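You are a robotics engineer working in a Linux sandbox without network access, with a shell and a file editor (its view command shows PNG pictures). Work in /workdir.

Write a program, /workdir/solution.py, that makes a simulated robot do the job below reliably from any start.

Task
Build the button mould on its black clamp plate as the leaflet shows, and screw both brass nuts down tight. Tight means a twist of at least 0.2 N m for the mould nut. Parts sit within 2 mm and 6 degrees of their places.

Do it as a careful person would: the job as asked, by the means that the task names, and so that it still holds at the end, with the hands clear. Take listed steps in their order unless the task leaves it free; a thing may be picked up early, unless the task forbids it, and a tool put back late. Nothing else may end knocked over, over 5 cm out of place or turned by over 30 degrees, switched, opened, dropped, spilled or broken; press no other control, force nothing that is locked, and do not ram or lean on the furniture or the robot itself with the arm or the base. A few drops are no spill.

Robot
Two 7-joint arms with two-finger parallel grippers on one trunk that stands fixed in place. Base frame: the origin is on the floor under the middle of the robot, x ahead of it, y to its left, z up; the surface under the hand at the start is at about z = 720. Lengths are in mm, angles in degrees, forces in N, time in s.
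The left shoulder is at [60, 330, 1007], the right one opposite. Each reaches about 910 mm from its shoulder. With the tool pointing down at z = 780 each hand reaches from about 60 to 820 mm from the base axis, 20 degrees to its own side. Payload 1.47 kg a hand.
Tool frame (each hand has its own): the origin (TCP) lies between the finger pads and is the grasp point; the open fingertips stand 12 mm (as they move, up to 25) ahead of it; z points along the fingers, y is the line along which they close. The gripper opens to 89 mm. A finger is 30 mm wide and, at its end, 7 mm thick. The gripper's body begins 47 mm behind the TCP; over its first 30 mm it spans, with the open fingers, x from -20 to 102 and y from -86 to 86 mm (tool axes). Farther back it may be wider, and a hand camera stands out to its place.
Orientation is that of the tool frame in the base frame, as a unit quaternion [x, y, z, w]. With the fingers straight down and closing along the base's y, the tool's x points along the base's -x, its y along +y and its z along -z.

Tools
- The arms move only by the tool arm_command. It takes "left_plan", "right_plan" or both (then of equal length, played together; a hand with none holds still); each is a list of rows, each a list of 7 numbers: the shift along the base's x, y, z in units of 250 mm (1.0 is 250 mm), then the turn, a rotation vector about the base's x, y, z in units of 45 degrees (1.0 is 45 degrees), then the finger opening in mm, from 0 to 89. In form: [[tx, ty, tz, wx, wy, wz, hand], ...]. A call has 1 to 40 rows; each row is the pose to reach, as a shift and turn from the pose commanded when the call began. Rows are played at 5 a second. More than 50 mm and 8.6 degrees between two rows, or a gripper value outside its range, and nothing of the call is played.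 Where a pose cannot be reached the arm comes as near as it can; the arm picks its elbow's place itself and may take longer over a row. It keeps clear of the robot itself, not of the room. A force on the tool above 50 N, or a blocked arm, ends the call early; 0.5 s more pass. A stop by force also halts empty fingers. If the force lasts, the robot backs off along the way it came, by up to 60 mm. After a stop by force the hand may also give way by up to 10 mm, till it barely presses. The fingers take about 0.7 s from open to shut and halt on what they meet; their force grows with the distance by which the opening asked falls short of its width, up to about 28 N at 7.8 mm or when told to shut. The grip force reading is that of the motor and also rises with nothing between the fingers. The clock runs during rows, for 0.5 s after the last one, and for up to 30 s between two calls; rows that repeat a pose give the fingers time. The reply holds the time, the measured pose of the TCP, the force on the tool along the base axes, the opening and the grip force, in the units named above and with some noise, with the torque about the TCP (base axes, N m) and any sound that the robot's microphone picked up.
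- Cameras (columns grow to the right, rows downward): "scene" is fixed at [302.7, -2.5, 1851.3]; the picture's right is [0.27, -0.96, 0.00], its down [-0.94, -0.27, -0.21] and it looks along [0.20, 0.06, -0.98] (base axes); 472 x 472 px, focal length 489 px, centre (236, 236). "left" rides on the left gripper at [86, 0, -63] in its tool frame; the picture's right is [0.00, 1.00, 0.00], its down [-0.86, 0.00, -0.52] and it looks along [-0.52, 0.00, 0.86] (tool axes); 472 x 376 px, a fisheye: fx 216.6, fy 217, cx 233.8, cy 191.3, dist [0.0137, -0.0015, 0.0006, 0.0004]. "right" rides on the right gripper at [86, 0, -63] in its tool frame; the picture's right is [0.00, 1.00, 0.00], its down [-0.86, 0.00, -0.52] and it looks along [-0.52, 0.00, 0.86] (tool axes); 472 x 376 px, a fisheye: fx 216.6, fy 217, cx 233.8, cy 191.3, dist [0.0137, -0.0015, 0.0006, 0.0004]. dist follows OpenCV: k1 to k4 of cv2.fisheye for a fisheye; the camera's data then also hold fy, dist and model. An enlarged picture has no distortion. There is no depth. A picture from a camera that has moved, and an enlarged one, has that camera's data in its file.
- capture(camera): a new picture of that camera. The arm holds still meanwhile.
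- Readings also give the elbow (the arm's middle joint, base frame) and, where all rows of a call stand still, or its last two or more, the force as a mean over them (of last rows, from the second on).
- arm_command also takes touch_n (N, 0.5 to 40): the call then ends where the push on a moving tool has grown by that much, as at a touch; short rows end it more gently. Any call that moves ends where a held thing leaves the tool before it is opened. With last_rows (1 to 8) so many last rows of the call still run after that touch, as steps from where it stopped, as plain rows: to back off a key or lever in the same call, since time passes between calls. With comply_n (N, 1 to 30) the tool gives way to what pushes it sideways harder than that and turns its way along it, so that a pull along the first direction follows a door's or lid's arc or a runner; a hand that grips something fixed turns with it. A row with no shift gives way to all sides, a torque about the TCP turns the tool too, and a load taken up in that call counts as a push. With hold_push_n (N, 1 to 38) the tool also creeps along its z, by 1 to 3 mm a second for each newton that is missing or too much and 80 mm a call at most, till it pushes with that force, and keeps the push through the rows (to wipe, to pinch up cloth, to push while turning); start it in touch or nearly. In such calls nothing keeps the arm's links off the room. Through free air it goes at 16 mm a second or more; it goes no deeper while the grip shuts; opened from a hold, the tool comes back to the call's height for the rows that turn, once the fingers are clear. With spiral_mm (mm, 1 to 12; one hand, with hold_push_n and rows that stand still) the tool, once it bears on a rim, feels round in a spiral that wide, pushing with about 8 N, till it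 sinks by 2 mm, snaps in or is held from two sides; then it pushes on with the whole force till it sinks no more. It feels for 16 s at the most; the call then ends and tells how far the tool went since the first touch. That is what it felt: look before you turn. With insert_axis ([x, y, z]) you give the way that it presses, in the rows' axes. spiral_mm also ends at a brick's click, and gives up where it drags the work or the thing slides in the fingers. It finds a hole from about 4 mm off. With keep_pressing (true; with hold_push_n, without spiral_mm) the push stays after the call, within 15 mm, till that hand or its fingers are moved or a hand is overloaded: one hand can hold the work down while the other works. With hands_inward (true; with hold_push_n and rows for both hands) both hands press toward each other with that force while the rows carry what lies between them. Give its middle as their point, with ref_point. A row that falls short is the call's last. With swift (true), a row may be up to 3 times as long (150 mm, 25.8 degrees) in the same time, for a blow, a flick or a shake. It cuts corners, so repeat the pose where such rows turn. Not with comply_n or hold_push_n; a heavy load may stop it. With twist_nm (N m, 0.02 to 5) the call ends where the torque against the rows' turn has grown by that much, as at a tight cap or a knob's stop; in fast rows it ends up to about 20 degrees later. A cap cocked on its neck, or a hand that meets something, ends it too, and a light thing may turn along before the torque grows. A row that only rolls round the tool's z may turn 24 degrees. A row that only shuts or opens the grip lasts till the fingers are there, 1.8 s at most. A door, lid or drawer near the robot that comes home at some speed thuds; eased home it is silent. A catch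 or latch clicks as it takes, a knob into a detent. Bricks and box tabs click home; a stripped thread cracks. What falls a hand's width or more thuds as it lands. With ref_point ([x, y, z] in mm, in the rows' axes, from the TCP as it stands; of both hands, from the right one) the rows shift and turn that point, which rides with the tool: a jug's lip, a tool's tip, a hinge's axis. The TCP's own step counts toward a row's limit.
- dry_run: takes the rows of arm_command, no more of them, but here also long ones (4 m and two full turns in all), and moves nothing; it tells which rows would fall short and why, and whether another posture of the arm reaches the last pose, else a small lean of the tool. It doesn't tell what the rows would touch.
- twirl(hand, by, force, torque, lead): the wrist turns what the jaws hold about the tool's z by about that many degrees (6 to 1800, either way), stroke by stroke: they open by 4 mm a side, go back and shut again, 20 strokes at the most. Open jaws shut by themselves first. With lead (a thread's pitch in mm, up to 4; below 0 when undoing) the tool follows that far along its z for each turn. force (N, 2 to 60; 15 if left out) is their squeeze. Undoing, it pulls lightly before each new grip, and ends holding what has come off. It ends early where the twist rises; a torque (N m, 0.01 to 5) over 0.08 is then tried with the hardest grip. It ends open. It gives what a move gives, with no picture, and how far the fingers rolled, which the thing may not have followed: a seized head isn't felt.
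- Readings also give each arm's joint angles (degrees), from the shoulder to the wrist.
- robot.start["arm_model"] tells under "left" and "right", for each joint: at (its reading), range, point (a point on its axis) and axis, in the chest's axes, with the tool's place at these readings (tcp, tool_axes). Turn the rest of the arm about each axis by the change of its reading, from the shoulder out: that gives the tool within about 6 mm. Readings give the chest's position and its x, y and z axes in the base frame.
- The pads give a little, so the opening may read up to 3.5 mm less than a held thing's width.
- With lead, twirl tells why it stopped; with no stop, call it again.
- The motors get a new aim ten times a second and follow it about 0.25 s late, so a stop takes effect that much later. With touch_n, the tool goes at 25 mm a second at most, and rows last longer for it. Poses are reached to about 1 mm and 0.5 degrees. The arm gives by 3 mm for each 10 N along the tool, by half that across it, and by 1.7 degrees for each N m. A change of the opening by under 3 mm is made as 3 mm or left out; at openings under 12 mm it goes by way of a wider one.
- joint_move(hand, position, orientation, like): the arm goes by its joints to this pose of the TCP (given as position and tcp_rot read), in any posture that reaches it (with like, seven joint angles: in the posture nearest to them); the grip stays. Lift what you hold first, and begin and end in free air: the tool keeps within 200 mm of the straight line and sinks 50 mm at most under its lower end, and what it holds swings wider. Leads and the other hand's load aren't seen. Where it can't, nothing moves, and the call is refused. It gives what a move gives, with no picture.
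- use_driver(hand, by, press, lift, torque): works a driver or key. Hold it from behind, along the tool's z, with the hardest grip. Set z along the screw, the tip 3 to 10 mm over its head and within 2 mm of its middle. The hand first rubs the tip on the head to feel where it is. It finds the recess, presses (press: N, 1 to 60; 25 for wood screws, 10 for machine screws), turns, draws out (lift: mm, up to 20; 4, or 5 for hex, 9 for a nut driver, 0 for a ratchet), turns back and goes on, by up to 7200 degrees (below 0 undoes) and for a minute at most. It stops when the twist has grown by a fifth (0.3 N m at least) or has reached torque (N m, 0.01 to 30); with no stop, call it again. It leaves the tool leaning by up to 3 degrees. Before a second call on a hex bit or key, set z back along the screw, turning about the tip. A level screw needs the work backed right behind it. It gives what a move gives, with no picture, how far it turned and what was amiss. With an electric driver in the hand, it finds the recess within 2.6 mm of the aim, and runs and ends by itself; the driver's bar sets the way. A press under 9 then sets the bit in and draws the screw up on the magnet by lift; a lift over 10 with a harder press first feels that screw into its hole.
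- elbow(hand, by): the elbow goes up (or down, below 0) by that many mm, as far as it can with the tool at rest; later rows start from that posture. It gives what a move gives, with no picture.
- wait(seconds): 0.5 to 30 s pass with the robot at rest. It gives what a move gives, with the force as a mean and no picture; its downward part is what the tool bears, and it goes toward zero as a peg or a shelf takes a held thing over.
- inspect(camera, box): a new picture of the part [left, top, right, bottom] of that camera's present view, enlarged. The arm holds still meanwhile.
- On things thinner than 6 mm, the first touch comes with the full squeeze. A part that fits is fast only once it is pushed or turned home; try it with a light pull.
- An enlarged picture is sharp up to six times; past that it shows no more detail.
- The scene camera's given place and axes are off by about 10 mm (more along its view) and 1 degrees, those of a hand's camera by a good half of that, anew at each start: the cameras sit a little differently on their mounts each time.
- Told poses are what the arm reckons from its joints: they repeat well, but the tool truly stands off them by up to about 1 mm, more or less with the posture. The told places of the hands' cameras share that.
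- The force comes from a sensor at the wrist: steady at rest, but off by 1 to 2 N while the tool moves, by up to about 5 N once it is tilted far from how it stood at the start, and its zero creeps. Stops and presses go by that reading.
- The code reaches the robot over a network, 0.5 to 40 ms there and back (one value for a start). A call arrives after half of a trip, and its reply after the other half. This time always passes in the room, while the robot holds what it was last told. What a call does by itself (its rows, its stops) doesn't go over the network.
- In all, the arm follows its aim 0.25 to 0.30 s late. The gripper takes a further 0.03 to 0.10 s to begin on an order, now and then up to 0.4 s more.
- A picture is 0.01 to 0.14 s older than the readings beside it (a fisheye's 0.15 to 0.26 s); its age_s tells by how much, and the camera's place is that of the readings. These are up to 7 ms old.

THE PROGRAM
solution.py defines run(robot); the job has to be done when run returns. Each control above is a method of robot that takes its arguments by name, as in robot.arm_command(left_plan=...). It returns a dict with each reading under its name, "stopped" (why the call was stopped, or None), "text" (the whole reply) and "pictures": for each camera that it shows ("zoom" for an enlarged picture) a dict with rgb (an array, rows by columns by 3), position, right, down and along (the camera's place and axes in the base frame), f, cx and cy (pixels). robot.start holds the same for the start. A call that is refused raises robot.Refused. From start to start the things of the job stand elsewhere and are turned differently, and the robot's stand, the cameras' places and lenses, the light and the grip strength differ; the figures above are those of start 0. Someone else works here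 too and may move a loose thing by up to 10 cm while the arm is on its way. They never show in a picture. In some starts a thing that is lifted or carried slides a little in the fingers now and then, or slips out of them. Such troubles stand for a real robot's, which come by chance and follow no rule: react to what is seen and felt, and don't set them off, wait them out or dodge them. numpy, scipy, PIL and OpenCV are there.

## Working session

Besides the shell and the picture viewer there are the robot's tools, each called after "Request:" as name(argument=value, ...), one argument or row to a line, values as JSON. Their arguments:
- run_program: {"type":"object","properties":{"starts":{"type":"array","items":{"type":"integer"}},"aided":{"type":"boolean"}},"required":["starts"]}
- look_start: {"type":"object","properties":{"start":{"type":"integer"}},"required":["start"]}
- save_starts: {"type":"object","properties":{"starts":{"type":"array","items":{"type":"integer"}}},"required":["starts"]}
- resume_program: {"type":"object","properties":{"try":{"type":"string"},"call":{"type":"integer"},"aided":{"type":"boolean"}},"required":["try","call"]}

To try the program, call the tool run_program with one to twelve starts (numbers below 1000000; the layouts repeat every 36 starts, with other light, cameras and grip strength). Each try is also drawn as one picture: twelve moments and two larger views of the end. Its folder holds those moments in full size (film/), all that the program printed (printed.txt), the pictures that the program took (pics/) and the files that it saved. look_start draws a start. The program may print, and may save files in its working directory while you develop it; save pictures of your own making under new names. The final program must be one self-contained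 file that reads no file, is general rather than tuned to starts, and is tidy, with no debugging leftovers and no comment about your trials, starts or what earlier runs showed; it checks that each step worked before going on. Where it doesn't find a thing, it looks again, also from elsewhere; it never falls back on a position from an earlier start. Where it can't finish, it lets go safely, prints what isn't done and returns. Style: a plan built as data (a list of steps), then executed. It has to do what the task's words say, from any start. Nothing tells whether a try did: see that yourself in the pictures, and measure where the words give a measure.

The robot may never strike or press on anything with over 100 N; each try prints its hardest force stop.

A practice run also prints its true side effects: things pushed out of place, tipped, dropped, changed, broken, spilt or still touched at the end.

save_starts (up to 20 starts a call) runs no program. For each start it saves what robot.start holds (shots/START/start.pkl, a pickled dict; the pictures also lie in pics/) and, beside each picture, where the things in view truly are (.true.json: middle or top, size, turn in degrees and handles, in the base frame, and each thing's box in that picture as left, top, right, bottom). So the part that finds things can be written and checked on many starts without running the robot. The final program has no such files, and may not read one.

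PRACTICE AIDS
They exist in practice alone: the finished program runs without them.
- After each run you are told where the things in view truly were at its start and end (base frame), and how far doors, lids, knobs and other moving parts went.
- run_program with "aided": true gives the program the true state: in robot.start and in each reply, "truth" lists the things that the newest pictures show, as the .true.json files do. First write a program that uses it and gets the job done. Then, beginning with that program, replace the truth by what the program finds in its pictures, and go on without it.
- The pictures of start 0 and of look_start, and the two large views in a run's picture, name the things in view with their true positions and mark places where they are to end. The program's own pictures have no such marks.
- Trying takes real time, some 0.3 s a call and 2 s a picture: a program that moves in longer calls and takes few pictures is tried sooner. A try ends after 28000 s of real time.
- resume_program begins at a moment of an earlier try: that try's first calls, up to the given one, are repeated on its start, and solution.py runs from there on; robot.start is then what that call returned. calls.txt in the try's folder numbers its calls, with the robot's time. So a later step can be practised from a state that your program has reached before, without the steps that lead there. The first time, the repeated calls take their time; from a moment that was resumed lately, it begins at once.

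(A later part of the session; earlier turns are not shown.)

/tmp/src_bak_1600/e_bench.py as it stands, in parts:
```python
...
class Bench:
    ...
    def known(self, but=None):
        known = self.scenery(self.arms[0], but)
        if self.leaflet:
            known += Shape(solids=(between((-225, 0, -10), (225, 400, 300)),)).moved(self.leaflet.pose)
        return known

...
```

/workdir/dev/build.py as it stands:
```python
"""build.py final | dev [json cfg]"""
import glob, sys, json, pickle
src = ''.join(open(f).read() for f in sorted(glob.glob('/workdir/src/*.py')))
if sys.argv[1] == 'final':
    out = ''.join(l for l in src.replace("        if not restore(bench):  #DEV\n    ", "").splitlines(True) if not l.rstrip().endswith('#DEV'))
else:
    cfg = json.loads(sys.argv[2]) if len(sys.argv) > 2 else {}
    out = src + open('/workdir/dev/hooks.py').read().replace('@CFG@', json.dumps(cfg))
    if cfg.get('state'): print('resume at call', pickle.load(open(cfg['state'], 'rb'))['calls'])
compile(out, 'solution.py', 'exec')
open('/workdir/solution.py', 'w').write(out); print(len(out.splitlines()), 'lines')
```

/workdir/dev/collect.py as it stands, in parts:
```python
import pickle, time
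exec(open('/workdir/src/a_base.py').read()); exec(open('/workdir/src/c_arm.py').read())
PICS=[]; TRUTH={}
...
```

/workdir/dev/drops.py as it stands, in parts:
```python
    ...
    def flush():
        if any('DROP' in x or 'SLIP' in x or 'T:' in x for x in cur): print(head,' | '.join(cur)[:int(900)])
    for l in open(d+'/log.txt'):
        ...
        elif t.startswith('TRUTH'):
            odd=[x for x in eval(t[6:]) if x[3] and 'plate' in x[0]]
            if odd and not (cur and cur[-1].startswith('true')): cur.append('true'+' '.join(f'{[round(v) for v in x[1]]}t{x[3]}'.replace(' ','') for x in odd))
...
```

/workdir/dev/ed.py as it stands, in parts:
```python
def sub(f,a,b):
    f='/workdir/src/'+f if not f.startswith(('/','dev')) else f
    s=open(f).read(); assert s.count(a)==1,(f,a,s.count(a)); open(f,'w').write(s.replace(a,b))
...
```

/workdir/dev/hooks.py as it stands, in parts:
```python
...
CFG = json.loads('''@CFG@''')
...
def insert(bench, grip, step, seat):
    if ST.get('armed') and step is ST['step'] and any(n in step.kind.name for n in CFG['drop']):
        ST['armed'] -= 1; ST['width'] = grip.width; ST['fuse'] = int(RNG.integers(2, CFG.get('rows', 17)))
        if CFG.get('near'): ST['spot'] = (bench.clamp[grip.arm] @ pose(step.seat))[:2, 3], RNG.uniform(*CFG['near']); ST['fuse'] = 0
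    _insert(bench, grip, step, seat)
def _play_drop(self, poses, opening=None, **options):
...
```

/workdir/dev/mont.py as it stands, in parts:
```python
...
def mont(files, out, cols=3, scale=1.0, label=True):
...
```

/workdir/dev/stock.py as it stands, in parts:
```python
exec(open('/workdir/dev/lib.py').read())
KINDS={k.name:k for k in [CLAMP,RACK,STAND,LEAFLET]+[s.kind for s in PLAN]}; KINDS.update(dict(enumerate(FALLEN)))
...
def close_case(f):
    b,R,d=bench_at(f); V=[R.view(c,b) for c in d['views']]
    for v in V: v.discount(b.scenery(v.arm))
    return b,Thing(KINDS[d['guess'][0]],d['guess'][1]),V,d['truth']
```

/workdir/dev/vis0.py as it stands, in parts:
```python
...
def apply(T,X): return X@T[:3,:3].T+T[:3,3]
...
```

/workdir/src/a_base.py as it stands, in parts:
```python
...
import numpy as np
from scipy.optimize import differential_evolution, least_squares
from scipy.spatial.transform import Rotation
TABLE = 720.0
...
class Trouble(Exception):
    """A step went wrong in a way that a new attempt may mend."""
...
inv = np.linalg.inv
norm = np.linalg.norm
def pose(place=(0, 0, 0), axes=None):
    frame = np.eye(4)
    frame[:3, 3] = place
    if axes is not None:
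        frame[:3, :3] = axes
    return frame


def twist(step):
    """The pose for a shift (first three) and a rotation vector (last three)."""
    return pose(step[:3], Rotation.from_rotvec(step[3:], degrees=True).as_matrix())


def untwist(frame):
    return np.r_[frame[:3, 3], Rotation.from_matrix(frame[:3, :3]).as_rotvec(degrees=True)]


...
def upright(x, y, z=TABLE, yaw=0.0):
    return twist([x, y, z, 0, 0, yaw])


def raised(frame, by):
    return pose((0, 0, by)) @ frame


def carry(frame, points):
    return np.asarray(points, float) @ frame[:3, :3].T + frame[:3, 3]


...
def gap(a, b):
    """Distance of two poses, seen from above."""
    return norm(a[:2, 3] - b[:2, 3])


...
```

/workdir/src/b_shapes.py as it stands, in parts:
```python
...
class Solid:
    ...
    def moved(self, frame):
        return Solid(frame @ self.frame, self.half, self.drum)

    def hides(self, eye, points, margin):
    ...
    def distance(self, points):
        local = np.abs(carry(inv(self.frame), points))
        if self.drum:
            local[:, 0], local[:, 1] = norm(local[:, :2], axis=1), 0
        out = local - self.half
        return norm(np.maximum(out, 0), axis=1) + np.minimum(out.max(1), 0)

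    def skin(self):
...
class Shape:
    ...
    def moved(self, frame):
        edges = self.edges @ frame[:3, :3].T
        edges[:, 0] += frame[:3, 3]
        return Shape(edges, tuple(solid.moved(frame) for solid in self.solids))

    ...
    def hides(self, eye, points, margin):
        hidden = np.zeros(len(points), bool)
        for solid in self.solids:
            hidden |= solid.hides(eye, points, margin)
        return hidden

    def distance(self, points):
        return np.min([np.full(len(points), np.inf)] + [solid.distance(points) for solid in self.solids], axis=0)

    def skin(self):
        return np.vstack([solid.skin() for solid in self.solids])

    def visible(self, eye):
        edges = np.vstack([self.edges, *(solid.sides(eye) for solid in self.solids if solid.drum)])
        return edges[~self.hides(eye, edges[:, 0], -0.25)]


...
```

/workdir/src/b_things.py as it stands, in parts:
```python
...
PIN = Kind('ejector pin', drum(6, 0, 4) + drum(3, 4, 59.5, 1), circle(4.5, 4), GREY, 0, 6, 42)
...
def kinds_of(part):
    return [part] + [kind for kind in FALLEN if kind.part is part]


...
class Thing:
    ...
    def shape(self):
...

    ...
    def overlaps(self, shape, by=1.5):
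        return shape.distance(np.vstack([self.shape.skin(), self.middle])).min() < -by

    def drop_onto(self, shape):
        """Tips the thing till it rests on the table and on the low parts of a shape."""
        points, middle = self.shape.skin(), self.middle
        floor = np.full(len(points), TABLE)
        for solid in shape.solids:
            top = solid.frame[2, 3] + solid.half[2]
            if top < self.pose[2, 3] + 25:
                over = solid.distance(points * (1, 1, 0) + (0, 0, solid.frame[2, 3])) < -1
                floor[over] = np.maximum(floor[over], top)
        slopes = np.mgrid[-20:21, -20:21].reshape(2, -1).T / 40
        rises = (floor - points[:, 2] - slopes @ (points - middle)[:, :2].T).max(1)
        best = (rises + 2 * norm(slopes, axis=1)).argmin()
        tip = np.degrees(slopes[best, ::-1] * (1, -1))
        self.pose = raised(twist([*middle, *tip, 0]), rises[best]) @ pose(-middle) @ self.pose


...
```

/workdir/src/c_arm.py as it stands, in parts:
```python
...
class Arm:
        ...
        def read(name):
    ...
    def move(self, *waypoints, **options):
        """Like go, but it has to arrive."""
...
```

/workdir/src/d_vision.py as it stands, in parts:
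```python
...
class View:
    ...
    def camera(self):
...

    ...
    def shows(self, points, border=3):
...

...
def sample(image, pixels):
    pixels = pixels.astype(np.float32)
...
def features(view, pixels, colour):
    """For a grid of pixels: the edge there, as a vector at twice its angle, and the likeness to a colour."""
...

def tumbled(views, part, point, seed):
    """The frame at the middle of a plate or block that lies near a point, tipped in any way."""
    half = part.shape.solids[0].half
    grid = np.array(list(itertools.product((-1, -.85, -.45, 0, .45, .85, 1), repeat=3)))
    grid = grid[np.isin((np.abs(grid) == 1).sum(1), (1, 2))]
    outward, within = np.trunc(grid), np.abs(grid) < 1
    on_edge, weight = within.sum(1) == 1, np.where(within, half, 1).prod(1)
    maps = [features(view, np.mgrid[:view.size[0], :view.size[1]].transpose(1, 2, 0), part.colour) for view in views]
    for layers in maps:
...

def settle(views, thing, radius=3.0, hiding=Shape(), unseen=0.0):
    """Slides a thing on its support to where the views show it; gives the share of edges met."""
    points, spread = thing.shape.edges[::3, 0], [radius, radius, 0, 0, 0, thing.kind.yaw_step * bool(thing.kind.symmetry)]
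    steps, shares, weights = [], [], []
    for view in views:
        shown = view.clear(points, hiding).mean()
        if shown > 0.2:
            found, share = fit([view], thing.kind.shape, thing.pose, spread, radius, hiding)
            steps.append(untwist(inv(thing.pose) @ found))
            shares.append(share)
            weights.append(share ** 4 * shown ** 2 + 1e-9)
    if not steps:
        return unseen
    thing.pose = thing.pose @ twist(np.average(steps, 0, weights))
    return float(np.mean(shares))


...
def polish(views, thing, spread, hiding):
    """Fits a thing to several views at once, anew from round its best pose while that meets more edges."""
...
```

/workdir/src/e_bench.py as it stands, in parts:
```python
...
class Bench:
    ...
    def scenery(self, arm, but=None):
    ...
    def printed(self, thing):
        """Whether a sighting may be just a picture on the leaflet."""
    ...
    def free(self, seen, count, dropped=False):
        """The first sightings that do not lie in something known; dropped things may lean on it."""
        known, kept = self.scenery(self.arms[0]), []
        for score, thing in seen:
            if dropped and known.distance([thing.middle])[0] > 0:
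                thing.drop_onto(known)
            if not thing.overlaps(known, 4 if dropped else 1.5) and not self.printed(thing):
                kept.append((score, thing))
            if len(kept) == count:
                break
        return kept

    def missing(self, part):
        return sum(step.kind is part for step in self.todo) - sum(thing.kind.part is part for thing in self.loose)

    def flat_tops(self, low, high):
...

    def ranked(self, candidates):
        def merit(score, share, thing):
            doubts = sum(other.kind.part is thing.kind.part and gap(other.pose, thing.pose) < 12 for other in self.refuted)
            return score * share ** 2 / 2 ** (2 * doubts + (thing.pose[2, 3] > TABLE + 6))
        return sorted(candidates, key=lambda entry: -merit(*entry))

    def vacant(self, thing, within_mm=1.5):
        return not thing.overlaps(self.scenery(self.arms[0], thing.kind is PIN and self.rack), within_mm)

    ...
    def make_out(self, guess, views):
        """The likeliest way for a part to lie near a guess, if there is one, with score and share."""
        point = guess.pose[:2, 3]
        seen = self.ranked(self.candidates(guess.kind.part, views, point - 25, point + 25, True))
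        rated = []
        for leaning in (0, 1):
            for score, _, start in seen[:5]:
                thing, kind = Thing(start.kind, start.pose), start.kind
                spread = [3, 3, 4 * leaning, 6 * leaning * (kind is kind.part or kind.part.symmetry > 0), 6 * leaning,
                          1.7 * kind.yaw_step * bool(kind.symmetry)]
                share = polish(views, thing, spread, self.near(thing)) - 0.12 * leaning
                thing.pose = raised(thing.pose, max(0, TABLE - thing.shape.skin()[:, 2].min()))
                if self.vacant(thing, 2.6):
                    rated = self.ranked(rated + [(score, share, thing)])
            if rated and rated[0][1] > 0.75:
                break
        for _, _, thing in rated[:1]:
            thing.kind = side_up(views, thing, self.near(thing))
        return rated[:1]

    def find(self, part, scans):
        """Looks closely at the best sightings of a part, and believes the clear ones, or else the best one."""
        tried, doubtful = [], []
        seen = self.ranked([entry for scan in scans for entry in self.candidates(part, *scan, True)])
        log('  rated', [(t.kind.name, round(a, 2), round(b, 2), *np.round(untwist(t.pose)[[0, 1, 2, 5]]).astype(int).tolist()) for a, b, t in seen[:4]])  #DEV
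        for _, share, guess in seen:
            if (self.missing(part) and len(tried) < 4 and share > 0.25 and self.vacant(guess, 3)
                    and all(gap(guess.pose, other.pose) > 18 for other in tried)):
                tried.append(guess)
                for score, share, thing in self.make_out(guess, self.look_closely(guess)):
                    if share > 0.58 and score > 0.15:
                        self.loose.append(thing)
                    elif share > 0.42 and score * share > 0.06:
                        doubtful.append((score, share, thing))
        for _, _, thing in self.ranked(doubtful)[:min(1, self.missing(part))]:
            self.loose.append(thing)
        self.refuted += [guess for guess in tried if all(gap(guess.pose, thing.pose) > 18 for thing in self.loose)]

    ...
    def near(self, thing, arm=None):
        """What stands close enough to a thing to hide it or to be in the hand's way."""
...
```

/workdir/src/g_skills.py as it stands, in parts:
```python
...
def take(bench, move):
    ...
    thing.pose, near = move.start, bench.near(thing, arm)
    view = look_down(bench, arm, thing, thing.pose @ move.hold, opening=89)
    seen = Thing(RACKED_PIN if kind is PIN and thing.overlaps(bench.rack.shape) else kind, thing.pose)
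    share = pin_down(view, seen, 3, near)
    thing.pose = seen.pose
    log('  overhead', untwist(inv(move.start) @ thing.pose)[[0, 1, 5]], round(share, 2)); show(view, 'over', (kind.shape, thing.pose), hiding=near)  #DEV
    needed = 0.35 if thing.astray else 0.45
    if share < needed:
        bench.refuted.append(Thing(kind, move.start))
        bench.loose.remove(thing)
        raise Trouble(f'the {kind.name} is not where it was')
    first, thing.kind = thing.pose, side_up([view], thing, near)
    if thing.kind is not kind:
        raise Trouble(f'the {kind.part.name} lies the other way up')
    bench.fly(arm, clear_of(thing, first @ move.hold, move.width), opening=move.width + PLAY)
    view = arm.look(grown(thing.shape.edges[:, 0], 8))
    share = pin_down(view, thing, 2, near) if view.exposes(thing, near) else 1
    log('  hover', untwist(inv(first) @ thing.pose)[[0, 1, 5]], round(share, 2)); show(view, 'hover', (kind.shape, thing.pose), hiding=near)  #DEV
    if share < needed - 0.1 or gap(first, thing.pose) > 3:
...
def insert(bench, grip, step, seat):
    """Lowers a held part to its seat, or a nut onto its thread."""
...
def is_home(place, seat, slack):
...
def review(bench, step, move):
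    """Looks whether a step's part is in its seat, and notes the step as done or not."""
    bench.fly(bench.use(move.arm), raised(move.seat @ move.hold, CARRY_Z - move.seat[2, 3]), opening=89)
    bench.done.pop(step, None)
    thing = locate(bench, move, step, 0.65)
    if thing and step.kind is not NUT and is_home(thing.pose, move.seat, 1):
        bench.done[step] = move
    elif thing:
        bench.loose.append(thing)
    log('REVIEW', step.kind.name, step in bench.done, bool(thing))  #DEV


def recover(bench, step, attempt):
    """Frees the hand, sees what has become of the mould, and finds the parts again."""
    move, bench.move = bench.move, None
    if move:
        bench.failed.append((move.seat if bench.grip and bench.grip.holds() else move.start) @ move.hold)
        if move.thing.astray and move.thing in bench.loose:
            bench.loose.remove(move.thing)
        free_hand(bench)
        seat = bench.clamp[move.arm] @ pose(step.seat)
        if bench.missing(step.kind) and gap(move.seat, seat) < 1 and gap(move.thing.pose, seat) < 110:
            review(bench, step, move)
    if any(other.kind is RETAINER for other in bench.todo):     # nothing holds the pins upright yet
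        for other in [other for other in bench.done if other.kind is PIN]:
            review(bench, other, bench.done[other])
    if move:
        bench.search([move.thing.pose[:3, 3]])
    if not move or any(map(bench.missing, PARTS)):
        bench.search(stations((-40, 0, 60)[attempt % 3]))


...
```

```bash
cd /workdir; cp -r src /tmp/src_bak_2140; cat dev/ed.py; python - <<'E'
import sys; sys.path.insert(0,'/workdir/dev')
from ed import *
import re
f='/workdir/src/d_vision.py'; s=open(f).read()
i,j=s.index('def tumbled('),s.index('def settle(')
open('/workdir/dev/tumbled.py','w').write(s[i:j]); open(f,'w').write(s[:i]+s[j:])
f='/workdir/src/a_base.py'; s=open(f).read(); open(f,'w').write(s.replace('differential_evolution, least_squares','least_squares'))
f='/workdir/src/e_bench.py'; s=open(f).read()
a=s[s.index('        known, kept = self.scenery'):s.index('    def missing(')]
s=s.replace(a,'''        known, kept = self.scenery(self.arms[0]), []
        for score, thing in seen:
            ways = [thing]
            if dropped and known.distance([thing.middle])[0] > 0:
                tipped = thing.dropped_onto(known)
                ways += [tipped] * int(norm(untwist(inv(thing.pose) @ tipped.pose)) > 2)
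            kept += [(score, way) for way in ways
                     if not way.overlaps(known, 4 if dropped else 1.5) and not self.printed(way)]
            if len(kept) >= count:
                break
        return kept

''')
a=s[s.index('    def ranked('):s.index('    def vacant(')]
s=s.replace(a,'''    def ranked(self, candidates, power=2):
        """The likeliest first. Each time that something like it led nowhere halves a sighting's merit."""
        def merit(score, share, thing):
            alike = [other for other in self.refuted
                     if other.kind.part is thing.kind.part and gap(other.pose, thing.pose) < 12]
            same = [other for other in alike if other.kind is thing.kind and abs(other.pose - thing.pose)[2, 3] < 3]
            return score * share ** power / 2 ** (len(alike) + len(same) + (thing.pose[2, 3] > TABLE + 6))
        return sorted(candidates, key=lambda entry: -merit(*entry))

''')
s=s.replace('rated = self.ranked(rated + [(score, share, thing)])','rated = self.ranked(rated + [(score, share, thing)], 4)')
s=s.replace('point + 25, True))\n        rated','point + 25, True), 3)\n        rated')
s=s.replace('self.ranked(doubtful)[','self.ranked(doubtful, 4)[')
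open(f,'w').write(s)
f='/workdir/src/b_things.py'; s=open(f).read()
s=s.replace('''    def drop_onto(self, shape):
        """Tips the thing till it rests''','''    def dropped_onto(self, shape):
        """The thing, tipped till it rests''').replace('''        self.pose = raised(twist([*middle, *tip, 0]), rises[best]) @ pose(-middle) @ self.pose''','''        return Thing(self.kind, raised(twist([*middle, *tip, 0]), rises[best]) @ pose(-middle) @ self.pose)''')
open(f,'w').write(s)
f='/workdir/src/g_skills.py'; s=open(f).read()
s=s.replace('''        bench.refuted.append(Thing(kind, move.start))
        bench.loose.remove(thing)
        raise Trouble(f'the {kind.name} is not where''','''        raise Trouble(f'the {kind.name} is not where''')
s=s.replace('''        if move.thing.astray and move.thing in bench.loose:
            bench.loose.remove(move.thing)
''','''        if move.thing in bench.loose:       # it was not gripped, and may not be what it seemed
            bench.loose.remove(move.thing)
            bench.refuted.append(Thing(move.thing.kind, move.start))
''')
s=s.replace('is_home(thing.pose, move.seat, 1):','is_home(thing.pose, move.seat, 1.7 if step.kind is PIN else 1):')
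open(f,'w').write(s)
E
grep -n "drop_onto" -r src dev/*.py; cat dev/lib.py | head -8
cat > dev/closetest.py <<'E'
exec(open('/workdir/dev/stock.py').read())
import sys,time
from multiprocessing import Pool
def log(*a): pass
def one(f):
    b,g,V,t=close_case(f); t0=time.time(); r=b.make_out(g,V); out=f"{f.split('/')[-2][-7:]}/{f[-8:-4]} "
    for score,share,x in r:
        part=x.pose@x.kind.rest; c=carry(part,(0,0,x.kind.part.height/2)); tilt=np.degrees(np.arccos(np.clip(part[2,2],-1,1)))
        out+=f"{x.kind.name[:22]} {score:.2f} {share:.2f} z{c[2]:.0f} t{tilt:.0f} "
        if t:
            y=min(t,key=lambda y:norm(c-y['centre'])); out+=f"| off {norm(c-y['centre']):.1f} true z{y['centre'][2]:.0f} t{y.get('tilt')}"
    return out+f" {time.time()-t0:.0f}s"
if __name__=='__main__':
    with Pool(2) as p:
        for o in p.imap(one,sys.argv[1:]): print(o,flush=True)
E
OMP_NUM_THREADS=1 python dev/closetest.py runs/035_*/close_*.pkl
```

```text
def sub(f,a,b):
    f='/workdir/src/'+f if not f.startswith(('/','dev')) else f
    s=open(f).read(); assert s.count(a)==1,(f,a,s.count(a)); open(f,'w').write(s.replace(a,b))
def cut(f,a,b,new):
    f='/workdir/src/'+f if not f.startswith(('/','dev')) else f
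    s=open(f).read(); i=s.index(a); j=s.index(b,i+1) if b else len(s); open(f,'w').write(s[:i]+new+s[j:])
import glob,pickle,sys,time
sys.path.insert(0,'/workdir/dev')
from mont import mont
for f in sorted(glob.glob('/workdir/src/*.py')): exec(compile(open(f).read(),f,'exec'))
np.set_printoptions(precision=2,suppress=True,linewidth=170)
class FakeArm:
    def __init__(s,side): s.side=side; s.mount=np.eye(4); s.opening=89.
def load(run):
start40/0089 ejector plate 0.54 0.82 z725 t0 | off 0.3 true z725 t0 5s
start40/0139 fallen ejector pin 0.32 0.77 z741 t93 | off 1.6 true z739 t96 7s
start40/0145 fallen ejector pin 0.30 0.79 z739 t97 | off 0.8 true z739 t96 5s
start40/0151 ejector pin 0.60 0.15 z754 t0 | off 51.8 true z739 t96 4s
start40/0157 ejector pin 0.16 0.21 z764 t0  14s
start46/0328 core insert 0.50 0.96 z730 t0 | off 1.1 true z730 t0 2s
start47/0154 fallen ejector pin 0.39 0.70 z725 t93 | off 0.6 true z724 t93 7s
start47/0173 fallen ejector pin 0.39 0.76 z725 t93 | off 0.8 true z724 t93 3s
start47/0192 ejector pin 0.15 0.49 z774 t0 | off 4.7 true z770 t0 7s
start47/0199 fallen ejector pin 0.33 0.67 z725 t93 | off 0.9 true z724 t93 7s
start47/0206 ejector pin 0.24 0.26 z773 t0 | off 44.3 true z770 t0 13s
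start47/0212 ejector pin 0.24 0.15 z773 t0 | off 48.5 true z770 t0 16s
start47/0237 fallen ejector pin 0.14 0.34 z734 t111 | off 21.1 true z724 t93 18s
start47/0243 ejector pin 0.14 0.39 z767 t7  19s
start47/0250 fallen ejector pin 0.33 0.65 z725 t93 | off 0.8 true z724 t93 10s
start47/0257 ejector pin 0.20 0.24 z764 t0 | off 39.6 true z770 t0 12s
start47/0281 fallen ejector pin 0.33 0.68 z725 t93 | off 1.0 true z724 t93 5s
```

```bash
cd /workdir; python - <<'E'
import sys; sys.path.insert(0,'/workdir/dev')
from ed import *
sub('b_things.py',"return shape.distance(np.vstack([self.shape.skin(), self.middle])).min() < -by","return shape.distance([self.middle])[0] < 0 or shape.distance(self.shape.skin()).min() < -by")
sub('dev/hooks.py',"        if CFG.get('near'): ST['spot'] = (","        ST['spot'] = None\n        if CFG.get('near') and 'plate' in step.kind.name: ST['spot'] = (")
sub('dev/hooks.py',"    if CFG.get('near'):\n        d =","    if ST['spot']:\n        d =")
E
python dev/build.py dev '{"drop":["ejector pin"],"repeat":2,"rows":11,"stop":3,"attempts":7}'
```

```text
1957 lines
```

Request:
run_program(
  starts=[40,47,42,48],
  aided=true,
)

```text
start 40: the program ran to its end; ended at 524 s after 297 calls; force stops 0; side effects: none; picture: runs/036_start40/film.png
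truly, at the start (base frame, mm): ejector plate middle [579.0, 208.0, 725.0], turned -103.0 degrees; retainer plate middle [640.0, 326.0, 725.0], turned -5.0 degrees; core plate middle [708.0, 175.0, 729.0], turned 104.0 degrees; cavity plate middle [590.0, -449.0, 731.0], turned 2.0 degrees; riser block middle [387.0, 98.0, 738.0], turned -84.0 degrees; ejector pin middle [785.0, 32.0, 754.0], turned -90.0 degrees; return spring middle [571.0, -145.0, 728.0], turned 130.0 degrees; core insert middle [790.0, 76.0, 730.0], turned 132.0 degrees; guide pillar middle [585.0, -212.0, 738.0], turned -23.0 degrees; riser block middle [555.0, 22.0, 738.0], turned 179.0 degrees; ejector pin middle [785.0, -16.0, 754.0], turned -90.0 degrees; return spring middle [845.0, 213.0, 728.0], turned 107.0 degrees; core insert middle [512.0, -61.0, 730.0], turned -86.0 degrees; guide pillar middle [696.0, -354.0, 738.0], turned -10.0 degrees; sprue bush middle [455.0, -81.0, 737.0], turned -33.0 degrees; locating ring middle [711.0, -403.0, 725.0], turned 173.0 degrees
truly, at the end (base frame, mm): ejector plate middle [661.0, -50.0, 739.0], turned -90.0 degrees; retainer plate middle [640.0, 326.0, 725.0], turned -5.0 degrees; core plate middle [708.0, 175.0, 729.0], turned 104.0 degrees; cavity plate middle [590.0, -449.0, 731.0], turned 2.0 degrees; riser block middle [387.0, 98.0, 738.0], turned -84.0 degrees; ejector pin middle [661.0, -33.0, 770.0], turned -90.0 degrees; return spring middle [571.0, -145.0, 728.0], turned 130.0 degrees; core insert middle [790.0, 76.0, 730.0], turned 132.0 degrees; guide pillar middle [585.0, -212.0, 738.0], turned -23.0 degrees; riser block middle [555.0, 22.0, 738.0], turned 179.0 degrees; ejector pin middle [661.0, -66.0, 770.0], turned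 33.0 degrees; return spring middle [845.0, 213.0, 728.0], turned 107.0 degrees; core insert middle [512.0, -61.0, 730.0], turned -86.0 degrees; guide pillar middle [696.0, -354.0, 738.0], turned -10.0 degrees; sprue bush middle [455.0, -81.0, 737.0], turned -33.0 degrees; locating ring middle [711.0, -403.0, 725.0], turned 173.0 degrees
Trouble with the ejector plate: the ejector plate has moved.
Trouble with the ejector pin: the right hand did not get there (injected drop).
Trouble with the ejector pin: the right hand did not get there (injected drop).
Trouble with the ejector pin: the left hand did not get there (injected drop).
Trouble with the ejector pin: the right hand did not get there (injected drop).
EXC SystemError('dev stop')

start 47: the program ran to its end; ended at 515 s after 304 calls; force stops 0; side effects: none; picture: runs/036_start47/film.png
truly, at the start (base frame, mm): ejector plate middle [412.0, -11.0, 725.0], turned 137.0 degrees; retainer plate middle [412.0, 155.0, 725.0], turned 175.0 degrees; core plate middle [698.0, 278.0, 729.0], turned 68.0 degrees; cavity plate middle [410.0, -269.0, 731.0], turned -100.0 degrees; riser block middle [685.0, 104.0, 738.0], turned -31.0 degrees; ejector pin middle [735.0, -18.0, 754.0], turned -90.0 degrees; return spring middle [502.0, 91.0, 728.0], turned 167.0 degrees; core insert middle [566.0, -346.0, 730.0], turned 78.0 degrees; guide pillar middle [523.0, -424.0, 738.0], turned 19.0 degrees; riser block middle [487.0, 269.0, 738.0], turned -23.0 degrees; ejector pin middle [735.0, -66.0, 754.0], turned -90.0 degrees; return spring middle [512.0, -174.0, 728.0], turned -63.0 degrees; core insert middle [508.0, -297.0, 730.0], turned -29.0 degrees; guide pillar middle [702.0, -364.0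, 738.0], turned -38.0 degrees; sprue bush middle [655.0, -267.0, 737.0], turned 114.0 degrees; locating ring middle [791.0, -326.0, 725.0], turned -164.0 degrees
truly, at the end (base frame, mm): ejector plate middle [610.0, -99.0, 739.0], turned 90.0 degrees; retainer plate middle [412.0, 155.0, 725.0], turned 175.0 degrees; core plate middle [698.0, 278.0, 729.0], turned 68.0 degrees; cavity plate middle [410.0, -269.0, 731.0], turned -100.0 degrees; riser block middle [685.0, 104.0, 738.0], turned -31.0 degrees; ejector pin middle [611.0, -116.0, 770.0], turned -57.0 degrees; return spring middle [502.0, 91.0, 728.0], turned 167.0 degrees; core insert middle [566.0, -346.0, 730.0], turned 78.0 degrees; guide pillar middle [523.0, -424.0, 738.0], turned 19.0 degrees; riser block middle [487.0, 269.0, 738.0], turned -23.0 degrees; ejector pin middle [611.0, -82.0, 770.0], turned -93.0 degrees; return spring middle [512.0, -174.0, 728.0], turned -63.0 degrees; core insert middle [508.0, -297.0, 730.0], turned -29.0 degrees; guide pillar middle [702.0, -364.0, 738.0], turned -38.0 degrees; sprue bush middle [655.0, -267.0, 737.0], turned 114.0 degrees; locating ring middle [791.0, -326.0, 725.0], turned -164.0 degrees
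Trouble with the ejector pin: the right hand did not get there (injected drop).
Trouble with the ejector pin: the right hand did not get there (injected drop).
Trouble with the ejector pin: the right hand did not get there (injected drop).
Trouble with the ejector pin: the right hand did not get there (injected drop).
EXC SystemError('dev stop')

start 42: the program ran to its end; ended at 1067 s after 559 calls; force stops 0; side effects: none; picture: runs/036_start42/film.png
truly, at the start (base frame, mm): ejector plate middle [509.0, -3.0, 725.0], turned 76.0 degrees; retainer plate middle [513.0, 173.0, 725.0], turned -98.0 degrees; core plate middle [713.0, 147.0, 729.0], turned -70.0 degrees; cavity plate middle [518.0, -181.0, 731.0], turned -14.0 degrees; riser block middle [645.0, 272.0, 738.0], turned -64.0 degrees; ejector pin middle [835.0, -18.0, 754.0], turned -90.0 degrees; return spring middle [575.0, 289.0, 728.0], turned 95.0 degrees; core insert middle [620.0, -10.0, 730.0], turned 119.0 degrees; guide pillar middle [605.0, -115.0, 738.0], turned 178.0 degrees; riser block middle [882.0, 121.0, 738.0], turned -162.0 degrees; ejector pin middle [835.0, -66.0, 754.0], turned -90.0 degrees; return spring middle [701.0, 35.0, 728.0], turned 162.0 degrees; core insert middle [637.0, -187.0, 730.0], turned -82.0 degrees; guide pillar middle [541.0, -335.0, 738.0], turned 136.0 degrees; sprue bush middle [598.0, -350.0, 737.0], turned -126.0 degrees; locating ring middle [743.0, -310.0, 725.0], turned 68.0 degrees
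truly, at the end (base frame, mm): ejector plate middle [710.0, -99.0, 739.0], turned 90.0 degrees; retainer plate middle [513.0, 173.0, 725.0], turned -98.0 degrees; core plate middle [713.0, 147.0, 729.0], turned -70.0 degrees; cavity plate middle [518.0, -181.0, 731.0], turned -14.0 degrees; riser block middle [645.0, 272.0, 738.0], turned -64.0 degrees; ejector pin middle [710.0, -116.0, 770.0], turned 112.0 degrees; return spring middle [575.0, 289.0, 728.0], turned 95.0 degrees; core insert middle [620.0, -10.0, 730.0], turned 119.0 degrees; guide pillar middle [605.0, -115.0, 738.0], turned 178.0 degrees; riser block middle [882.0, 121.0, 738.0], turned -162.0 degrees; ejector pin middle [710.0, -82.0, 770.0], turned -122.0 degrees; return spring middle [701.0, 35.0, 728.0], turned 162.0 degrees; core insert middle [637.0, -187.0, 730.0], turned -82.0 degrees; guide pillar middle [541.0, -335.0, 738.0], turned 136.0 degrees; sprue bush middle [598.0, -350.0, 737.0], turned -126.0 degrees; locating ring middle [743.0, -310.0, 725.0], turned 68.0 degrees
Trouble with the ejector pin: the right hand did not get there (injected drop).
Trouble with the ejector pin: the right hand did not get there (injected drop).
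Trouble with the ejector pin: the right hand did not get there (injected drop).
Trouble with the ejector pin: the right hand did not get there (injected drop).
Trouble with the ejector pin: the right hand did not get there (stopped in row 4 (right hand): the held thing left the tool; the commanded pose is now the measured one).
Trouble with the ejector pin: the ejector pin does not go in.
Trouble with the ejector pin: the right hand did not get there (stopped in row 5 (right hand): the held thing left the tool; the commanded pose is now the measured one).
EXC SystemError('dev stop')

start 48: the program ran to its end; ended at 1408 s after 805 calls; force stops 0; side effects: none; picture: runs/036_start48/film.png
truly, at the start (base frame, mm): ejector plate middle [452.0, 172.0, 725.0], turned 48.0 degrees; retainer plate middle [739.0, 184.0, 725.0], turned 111.0 degrees; core plate middle [606.0, 338.0, 729.0], turned -22.0 degrees; cavity plate middle [575.0, -395.0, 731.0], turned -94.0 degrees; riser block middle [493.0, 48.0, 738.0], turned 58.0 degrees; ejector pin middle [735.0, 32.0, 754.0], turned -90.0 degrees; return spring middle [690.0, -230.0, 728.0], turned 135.0 degrees; core insert middle [309.0, -304.0, 730.0], turned 134.0 degrees; guide pillar middle [621.0, 132.0, 738.0], turned -68.0 degrees; riser block middle [692.0, 79.0, 738.0], turned 93.0 degrees; ejector pin middle [735.0, -16.0, 754.0], turned -90.0 degrees; return spring middle [521.0, -131.0, 728.0], turned -179.0 degrees; core insert middle [658.0, -389.0, 730.0], turned -32.0 degrees; guide pillar middle [622.0, -208.0, 738.0], turned -57.0 degrees; sprue bush middle [669.0, -77.0, 737.0], turned -87.0 degrees; locating ring middle [437.0, -75.0, 725.0], turned -168.0 degrees
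truly, at the end (base frame, mm): ejector plate middle [610.0, -50.0, 739.0], turned -90.0 degrees; retainer plate middle [739.0, 184.0, 725.0], turned 111.0 degrees; core plate middle [606.0, 338.0, 729.0], turned -22.0 degrees; cavity plate middle [575.0, -395.0, 731.0], turned -94.0 degrees; riser block middle [493.0, 48.0, 738.0], turned 58.0 degrees; ejector pin middle [750.0, 39.0, 752.0], turned -98.0 degrees; return spring middle [690.0, -230.0, 728.0], turned 135.0 degrees; core insert middle [309.0, -304.0, 730.0], turned 134.0 degrees; guide pillar middle [621.0, 132.0, 738.0], turned -68.0 degrees; riser block middle [692.0, 79.0, 738.0], turned 93.0 degrees; ejector pin middle [611.0, -33.0, 770.0], turned -64.0 degrees; return spring middle [521.0, -131.0, 728.0], turned -179.0 degrees; core insert middle [658.0, -389.0, 730.0], turned -32.0 degrees; guide pillar middle [622.0, -208.0, 738.0], turned -57.0 degrees; sprue bush middle [669.0, -77.0, 737.0], turned -87.0 degrees; locating ring middle [437.0, -75.0, 725.0], turned -168.0 degrees
Trouble with the ejector pin: the right hand did not get there (injected drop).
Trouble with the ejector pin: the right hand did not get there (injected drop).
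Trouble with the ejector pin: no ejector pin was found.
Trouble with the ejector pin: no ejector pin was found.
Trouble with the ejector pin: no ejector pin was found.
Trouble with the ejector pin: no ejector pin was found.
Trouble with the ejector pin: no ejector pin was found.
Trouble with the ejector pin: no ejector pin was found.
Trouble with the ejector pin: no ejector pin was found.
Giving up: the ejector pin could not be fitted.
Not done: the ejector pin at (-17, 0, 20) on the clamp plate.
Not done: the retainer plate at (0, 0, 24) on the clamp plate.
Not done: the return spring at (38, 0, 34) on the clamp plate.
Not done: the return spring at (-38, 0, 34) on the clamp plate.
Not done: the riser block at (63, 0, 14) on the clamp plate.
Not done: the riser block at (-63, 0, 14) on the clamp plate.
Not done: the core plate at (0, 0, 50) on the clamp plate.
Not done: the core insert at (17, 0, 60) on the clamp plate.
Not done: the core insert at (-17, 0, 60) on the clamp plate.
Not done: the guide pillar at (49, 16, 54) on the clamp plate.
Not done: the guide pillar at (-49, -16, 54) on the clamp plate.
Not done: the cavity plate at (0, 0, 68) on the clamp plate.
Not done: the sprue bush at (0, 0, 68) on the clamp plate.
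Not done: the locating ring at (0, 0, 90) on the clamp plate.
Not done: the mould nut at (63, 0, 90) on the clamp plate.
Not done: the mould nut at (-63, 0, 90) on the clamp plate.
```

```bash
cd /workdir; sed -i "s/and 'plate' in x\[0\]\]/and x[3] > 3]/; s/int(900)/int(1500)/" dev/drops.py; python dev/drops.py runs/036_*; grep -E "close|rated" runs/036_start48/log.txt | cut -c1-250 | head -24
```

```text
== runs/036_start40
#0@73 T:has moved | (plate,523,228,720,80)
#1@115 DROP[774,-22,810] | (pin,785,-16,724,90) | DROP[772,-15,844] | (pin,785,-16,724,90)
#2@184 DROP[774,-9,844] | (pin,785,-16,724,90) | DROP[739,-37,913] | R:pin False False | true[737,16,725]t93 | (Fpin,738,16,720,112) | LIFT
#3@296 T:if n >= CFG.get('stop', 99): raise SystemError('dev stop') | T:SystemError: dev stop
== runs/036_start42
#1@99 DROP[670,-94,913] | R:pin False False | true[544,-35,725]t93 | (Fpin,544,-36,720,-99) | SHIFT | true[505,-29,724]t93 | LIFT | DROP[471,-63,911] | true[433,-91,725]t93 | (Fpin,432,-91,720,-145) | LIFT
#2@268 DROP[700,-107,913] | R:pin False False | (pin,728,-92,744,0) | DROP[729,-93,828] | R:pin False False | true[719,-128,748]t94 | (Fpin,719,-128,744,-105) | DRAG | true[716,-126,748]t94 | (Fpin,715,-127,744,-89) | DRAG | true[700,-124,748]t94 | (Fpin,700,-125,744,-98) | DRAG | true[695,-122,748]t93 | (Fpin,695,-123,744,-101) | SHIFT | SLIP | true[506,-30,725]t93 | (Fpin,505,-30,720,31) | LIFT | T:does not go in | (pin,472,55,720,0) | SLIP | (pin,473,52,720,0)
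#3@558 T:if n >= CFG.get('stop', 99): raise SystemError('dev stop') | T:SystemError: dev stop
== runs/036_start47
#1@101 DROP[731,-67,842] | (pin,735,-66,724,90) | DROP[656,-91,911] | R:pin False False | true[707,-86,736]t69 | (Fpin,710,-86,732,-1) | SHIFT | true[414,-59,724]t93 | LIFT
#2@222 DROP[727,-22,809] | (pin,735,-18,724,90) | DROP[588,-97,912] | R:pin False False | (pin,622,-79,744,0)
#3@303 T:if n >= CFG.get('stop', 99): raise SystemError('dev stop') | T:SystemError: dev stop
== runs/036_start48
#1@96 DROP[727,28,878] | R:pin False False | true[750,39,752]t39 | DROP[727,-20,809] | true[750,39,752]t39 | (pin,735,-16,724,90)
#2@346 T:no ejector pin was fou++ | (insert,309,-304,720,0) | T:no ejector pin was fou+++ | GIVING
[58 57] calibrated right [-2.35  2.02  1.34  0.03  0.18 -0.03] [609.78 -49.91 720.     0.     0.    90.13]
[73 86] calibrated left [ 1.08  1.58 -3.79  0.3  -0.09  0.08] [610.16 -49.56 720.     0.     0.    89.98]
[120 192]   rated [('ejector pin', 0.6, 0.74, 737, 35, 724, 90), ('fallen ejector pin', 0.3, 0.57, 752, 42, 735, -153), ('fallen ejector pin', 0.29, 0.45, 749, 40, 736, -153), ('ejector pin', 0.49, 0.34, 574, 40, 734, 0)]
[126 209]    close ejector pin 0.6 0.34 [736.  35. 754.] 0 true [([750.0, 39.0, 752.0], 39), ([735.0, -16.0, 754.0], 0)]
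[132 225]    close ejector pin 0.41 0.16 [573.  39. 767.] 0 true []
[138 241]    close fallen ejector pin 0.17 0.19 [654.  21. 739.] 93 true []
[144 261]    close ejector pin 0.16 0.2 [601.  10. 764.] 0 true []
[185 297]   rated [('fallen ejector pin', 0.19, 0.58, 636, 292, 720, 160), ('fallen ejector pin', 0.23, 0.57, 616, -127, 734, -80), ('fallen ejector pin', 0.26, 0.55, 611, -126, 734, -77), ('fallen ejector pin', 0.16, 0.49, 619, 298, 720, -24)]
[192 336]    close fallen ejector pin 0.12 0.25 [638. 311. 743.] 93 true []
[201 354]    close ejector pin 0.18 0.24 [ 618. -141.  764.] 0 true []
[208 375]    close none ejector pin [875.45 576.25 720.  ] true []
[214 381]    close fallen ejector pin 0.11 0.32 [919. 552. 725.] 93 true []
[232 409]   rated [('ejector pin', 0.6, 1.0, 735, -16, 724, 90), ('ejector pin', 0.6, 0.29, 735, -63, 724, 90), ('ejector pin', 0.39, 0.44, 736, -15, 736, 0), ('ejector pin', 0.38, 0.4, 735, -14, 736, 0)]
[238 426]    close ejector pin 0.6 0.99 [735. -16. 754.] 0 true [([750.0, 39.0, 752.0], 39), ([735.0, -16.0, 754.0], 0)]
[244 435]    close ejector pin 0.6 0.16 [735. -63. 754.] 0 true [([735.0, -16.0, 754.0], 0)]
[251 449]    close ejector pin 0.6 0.25 [736.  29. 750.] 9 true [([750.0, 39.0, 752.0], 39), ([735.0, -16.0, 754.0], 0)]
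[257 466]    close fallen ejector pin 0.11 0.48 [757.  40. 738.] 98 true [([750.0, 39.0, 752.0], 39), ([735.0, -16.0, 754.0], 0)]
[298 502]   rated [('fallen ejector pin', 0.17, 0.67, 621, 298, 720, 160), ('fallen ejector pin', 0.17, 0.63, 612, 301, 720, -23), ('fallen ejector pin', 0.17, 0.6, 613, 301, 720, 160), ('ejector pin', 0.32, 0.5, 627, 14, 734, 0)]
[305 541]    close fallen ejector pin 0.13 0.22 [631. 313. 743.] 93 true []
[311 558]    close ejector pin 0.17 0.29 [613.   5. 764.] 0 true []
[317 578]    close ejector pin 0.38 0.14 [573.  42. 767.] 0 true []
[324 598]    close ejector pin 0.4 0.22 [ 574. -140.  764.] 0 true []
[397 676]   rated [('ejector pin', 0.6, 0.55, 736, -113, 724, 90), ('ejector pin', 0.42, 0.49, 569, -138, 738, 0), ('fallen ejector pin', 0.2, 0.4, 876, 550, 720, 179), ('fallen ejector pin', 0.08, 0.55, 484, 32, 720, -33)]
[403 712]    close ejector pin 0.6 0.16 [ 735. -111.  754.] 0 true []
```

```bash
cd /workdir/runs/036_start48; cat > /tmp/a.py <<'E'
exec(open('/workdir/dev/stock.py').read())
b,g,V,t=close_case('/workdir/runs/036_start48/close_0126.pkl')
mont([v.rgb for v in V],'/tmp/m.png',3,0.9)
E
python /tmp/a.py
```

```text
(no output)
```

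View /tmp/m.png

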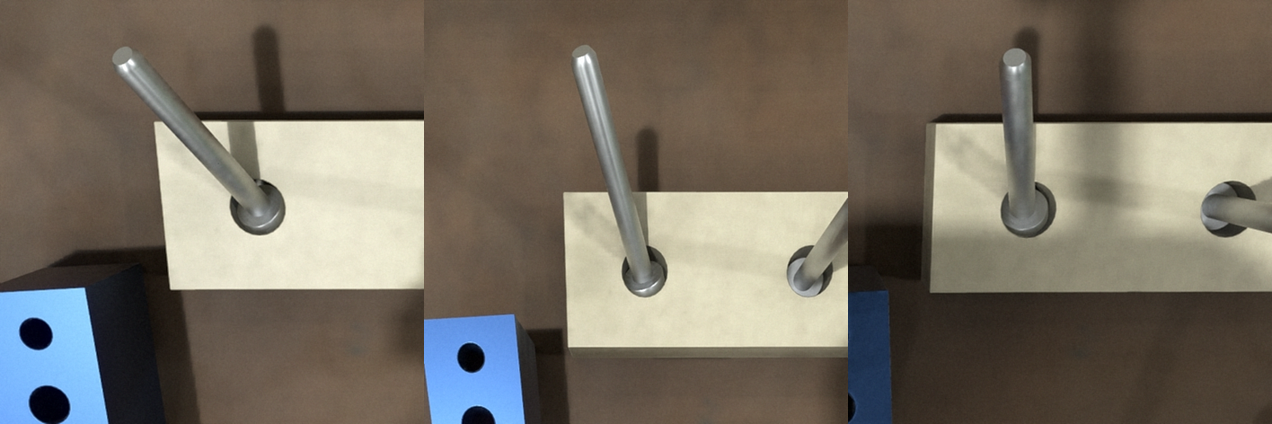

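```bash
cd /workdir; python - <<'E'
import sys; sys.path.insert(0,'/workdir/dev')
from ed import *
sub('d_vision.py','def settle(views','''def aspects(part):
    """Many directions to see a part from, with some of the edges and of the skin that each one shows."""
    def some(points, count):
        return points[np.linspace(0, len(points) - 1, count).astype(int)]
    kind = kinds_of(part)[-1]
    shape = kind.shape.moved(pose((0, 0, -part.height / 2)) @ inv(kind.rest))
    skin, eyes = shape.skin(), Rotation.random(200, 0).apply((0, 0, 250))
    return (eyes, np.array([some(shape.visible(eye), 36) for eye in eyes]),
            np.array([some(skin[~shape.hides(eye, skin, -0.3)], 12) for eye in eyes]))


def tumbled(views, part, point):
    """The likeliest frames at the middle of a part that lies near a point, tipped in any way."""
    def rating(turns, middles, blur):
        axes, score = turns.as_matrix().astype(np.float32), 0
        for view, layers in zip(views, maps):
            aspect = ((view.camera[:3, 3] - middles)[:, None] @ axes @ eyes.T)[:, 0].argmax(1)
            turn = axes.transpose(0, 2, 1) @ view.camera[:3, :3].astype(np.float32)
            places = carry(inv(view.camera), middles)[:, None]
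            local = places + edges[aspect, :, 0] @ turn
            pixels = view.pixels(local)
            way = (view.pixels(local + edges[aspect, :, 1] @ turn) - pixels) @ (1, 1j)
            edge = sample(cv2.GaussianBlur(layers[..., :2], (0, 0), blur), pixels) @ (1, -1j)
            colour = sample(layers[..., 2].copy(), view.pixels(places + skins[aspect] @ turn))
            score += -(edge * (way / (np.abs(way) + 1e-9)) ** 2).real.mean(1) * (colour.mean(1) + 0.1)
        return score
    eyes, edges, skins = aspects(part)
    maps = [np.pad(features(view, np.dstack(np.meshgrid(*map(np.arange, view.size - 2))) + 1, part.colour),
                   ((1, 1), (1, 1), (0, 0))).astype(np.float32) for view in views]
    chance, found = np.random.default_rng(), []
    for _ in range(4):
        turns = Rotation.random(30000, chance)
        middles = chance.uniform((*point[:2] - 35, TABLE), (*point[:2] + 35, TABLE + 100), (30000, 3))
        for step in np.geomspace(5, 0.7, 12):
            best = np.repeat(np.argsort(-rating(turns, middles, 1.5 * step + 1))[:int(12 * step ** 2)], 12)
            nudges = chance.normal(0, step, (len(best), 6)) * chance.random((len(best), 1))
            nudges[::12] = 0
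            turns = Rotation.from_rotvec(nudges[:, 3:] / max(part.size, part.height / 2)) * turns[best]
            middles = middles[best] + nudges[:, :3]
        found.append(pose(middles[0], turns[0].as_matrix()))
    return found


def resting(part, middle):
    """What a part with its middle in that frame is, either way round: the kind that is least tipped."""
    things = []
    for flip in (0, 180):
        frames = [middle @ twist([0, 0, 0, flip, 0, 0]) @ upright(0, 0, -part.height / 2, yaw)
                  for yaw in np.arange(0, 360, part.symmetry or 2)]
        things.append(max((Thing(kind, frame @ inv(kind.rest)) for kind in kinds_of(part) for frame in frames),
                          key=lambda thing: thing.pose[2, 2]))
    return [thing for thing in things if thing.pose[2, 2] > 0.5]


def settle(views''')
E
cat > /tmp/a.py <<'E'
exec(open('/workdir/dev/stock.py').read())
from multiprocessing import Pool
def one(f):
    b,g,V,t=close_case(f); t0=time.time(); part=g.kind.part
    out=f"{f.split('/')[-2][-7:]}/{f[-8:-4]} {part.name[-9:]} {[y.get('tilt') for y in t]}"
    F=tumbled(V,part,g.pose[:3,3]); t1=time.time()
    for m in F:
        R=[]
        for x in resting(part,m):
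            sh=polish(V,x,[2,2,2,3,3,3],b.near(x)); c=carry(x.pose@x.kind.rest,(0,0,part.height/2))
            R.append((sh,min([norm(c-y['centre']) for y in t]+[99]),b.vacant(x,2.6)))
        sh,off,v=max(R,default=(0,0,0)); out+=f" | {sh:.2f} {off:4.1f}{'' if v else 'x'}"
    return out+f" {t1-t0:.0f}s {time.time()-t1:.0f}s"
if __name__=='__main__':
    with Pool(2) as p:
        for o in p.imap(one,sys.argv[1:]): print(o,flush=True)
E
OMP_NUM_THREADS=1 OPENBLAS_NUM_THREADS=1 python /tmp/a.py runs/036_start48/close_{0126,0251,0257,0132,0138,0144}.pkl runs/035_start40/close_0139.pkl runs/034_start38/close_{0290,0296,0302,0384,0391}.pkl
```

```text
start48/0126 ector pin [39, 0] | 0.00 26.9x | 0.00 25.6x | 0.00 23.3x | 0.00 28.2x 6s 8s
start48/0251 ector pin [39, 0] | 0.00 34.8 | 0.33 12.0x | 0.00 41.1 | 0.36 26.6 6s 11s
start48/0257 ector pin [39, 0] | 0.00 26.6x | 0.00 26.7x | 0.00 29.7x | 0.00 28.2x 6s 6s
start48/0132 ector pin [] | 0.00 99.0x | 0.00 99.0x | 0.00 99.0x | 0.00 99.0x 6s 6s
start48/0138 ector pin [] | 0.31 99.0 | 0.00 99.0x | 0.00 99.0x | 0.64 99.0x 5s 5s
start48/0144 ector pin [] | 0.00 99.0x | 0.00 99.0x | 0.29 99.0x | 0.00 99.0x 4s 3s
start40/0139 ector pin [0, 96] | 0.00 16.3 | 0.35 16.2 | 0.00 21.9 | 0.00 17.1 4s 3s
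start38/0290 ner plate [59] | 0.00 16.7x | 0.00 41.0x | 0.00 53.2x | 0.00 16.4x 4s 7s
start38/0296 ner plate [59] | 0.00 42.9x | 0.00 24.8x | 0.00 26.6x | 0.00 25.8x 4s 8s
start38/0302 ner plate [59] | 0.00 18.5x | 0.30 22.3x | 0.00 27.5x | 0.00 23.9x 4s 12s
start38/0384 ner plate [59] | 0.00 34.5x | 0.00 44.0x | 0.00 20.6x | 0.00 16.8x 5s 9s
start38/0391 ner plate [59] | 0.00 18.4x | 0.00 38.1x | 0.00 15.0x | 0.00 19.2x 5s 8s
```

```bash
cd /workdir; sed -i 's/@ turn) - pixels) @ (1, 1j)/@ turn) - pixels) @ (1j, 1)/' src/d_vision.py; OMP_NUM_THREADS=1 OPENBLAS_NUM_THREADS=1 python /tmp/a.py runs/036_start48/close_{0126,0251,0257,0132,0138,0144}.pkl runs/035_start40/close_0139.pkl runs/034_start38/close_{0290,0296,0302,0384,0391}.pkl
```

```text
start48/0126 ector pin [39, 0] | 0.93  1.0 | 0.92  1.0 | 0.89  1.3 | 0.92  1.0 5s 10s
start48/0251 ector pin [39, 0] | 0.84  1.0 | 0.84  1.3 | 0.84  1.0 | 0.82  1.0 5s 8s
start48/0257 ector pin [39, 0] | 0.88  0.8 | 0.89  0.8 | 0.90  0.8 | 0.89  0.8 5s 7s
start48/0132 ector pin [] | 0.00 99.0x | 0.00 99.0x | 0.00 99.0x | 1.00 99.0x 4s 3s
start48/0138 ector pin [] | 0.00 99.0x | 0.00 99.0x | 0.00 99.0x | 0.27 99.0x 4s 7s
start48/0144 ector pin [] | 0.00 99.0x | 0.70 99.0x | 0.70 99.0x | 0.27 99.0x 4s 10s
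start40/0139 ector pin [0, 96] | 0.81  1.1 | 0.78  1.6 | 0.51 12.1 | 0.82  1.1 4s 14s
start38/0290 ner plate [59] | 0.00 41.4x | 0.00 46.0x | 0.00 49.3x | 0.00 44.1x 5s 7s
start38/0296 ner plate [59] | 0.00 35.4x | 0.00 30.9x | 0.00 20.1x | 0.00 53.4x 4s 7s
start38/0302 ner plate [59] | 0.00 29.5x | 0.00 37.0x | 0.00 25.0x | 0.00 25.7x 3s 8s
start38/0384 ner plate [59] | 0.00 18.9x | 0.54  8.7x | 0.00 35.1x | 0.85  0.5 4s 9s
start38/0391 ner plate [59] | 0.00 56.8x | 0.00 46.4x | 0.00 47.5x | 0.00 24.1x 4s 8s
```

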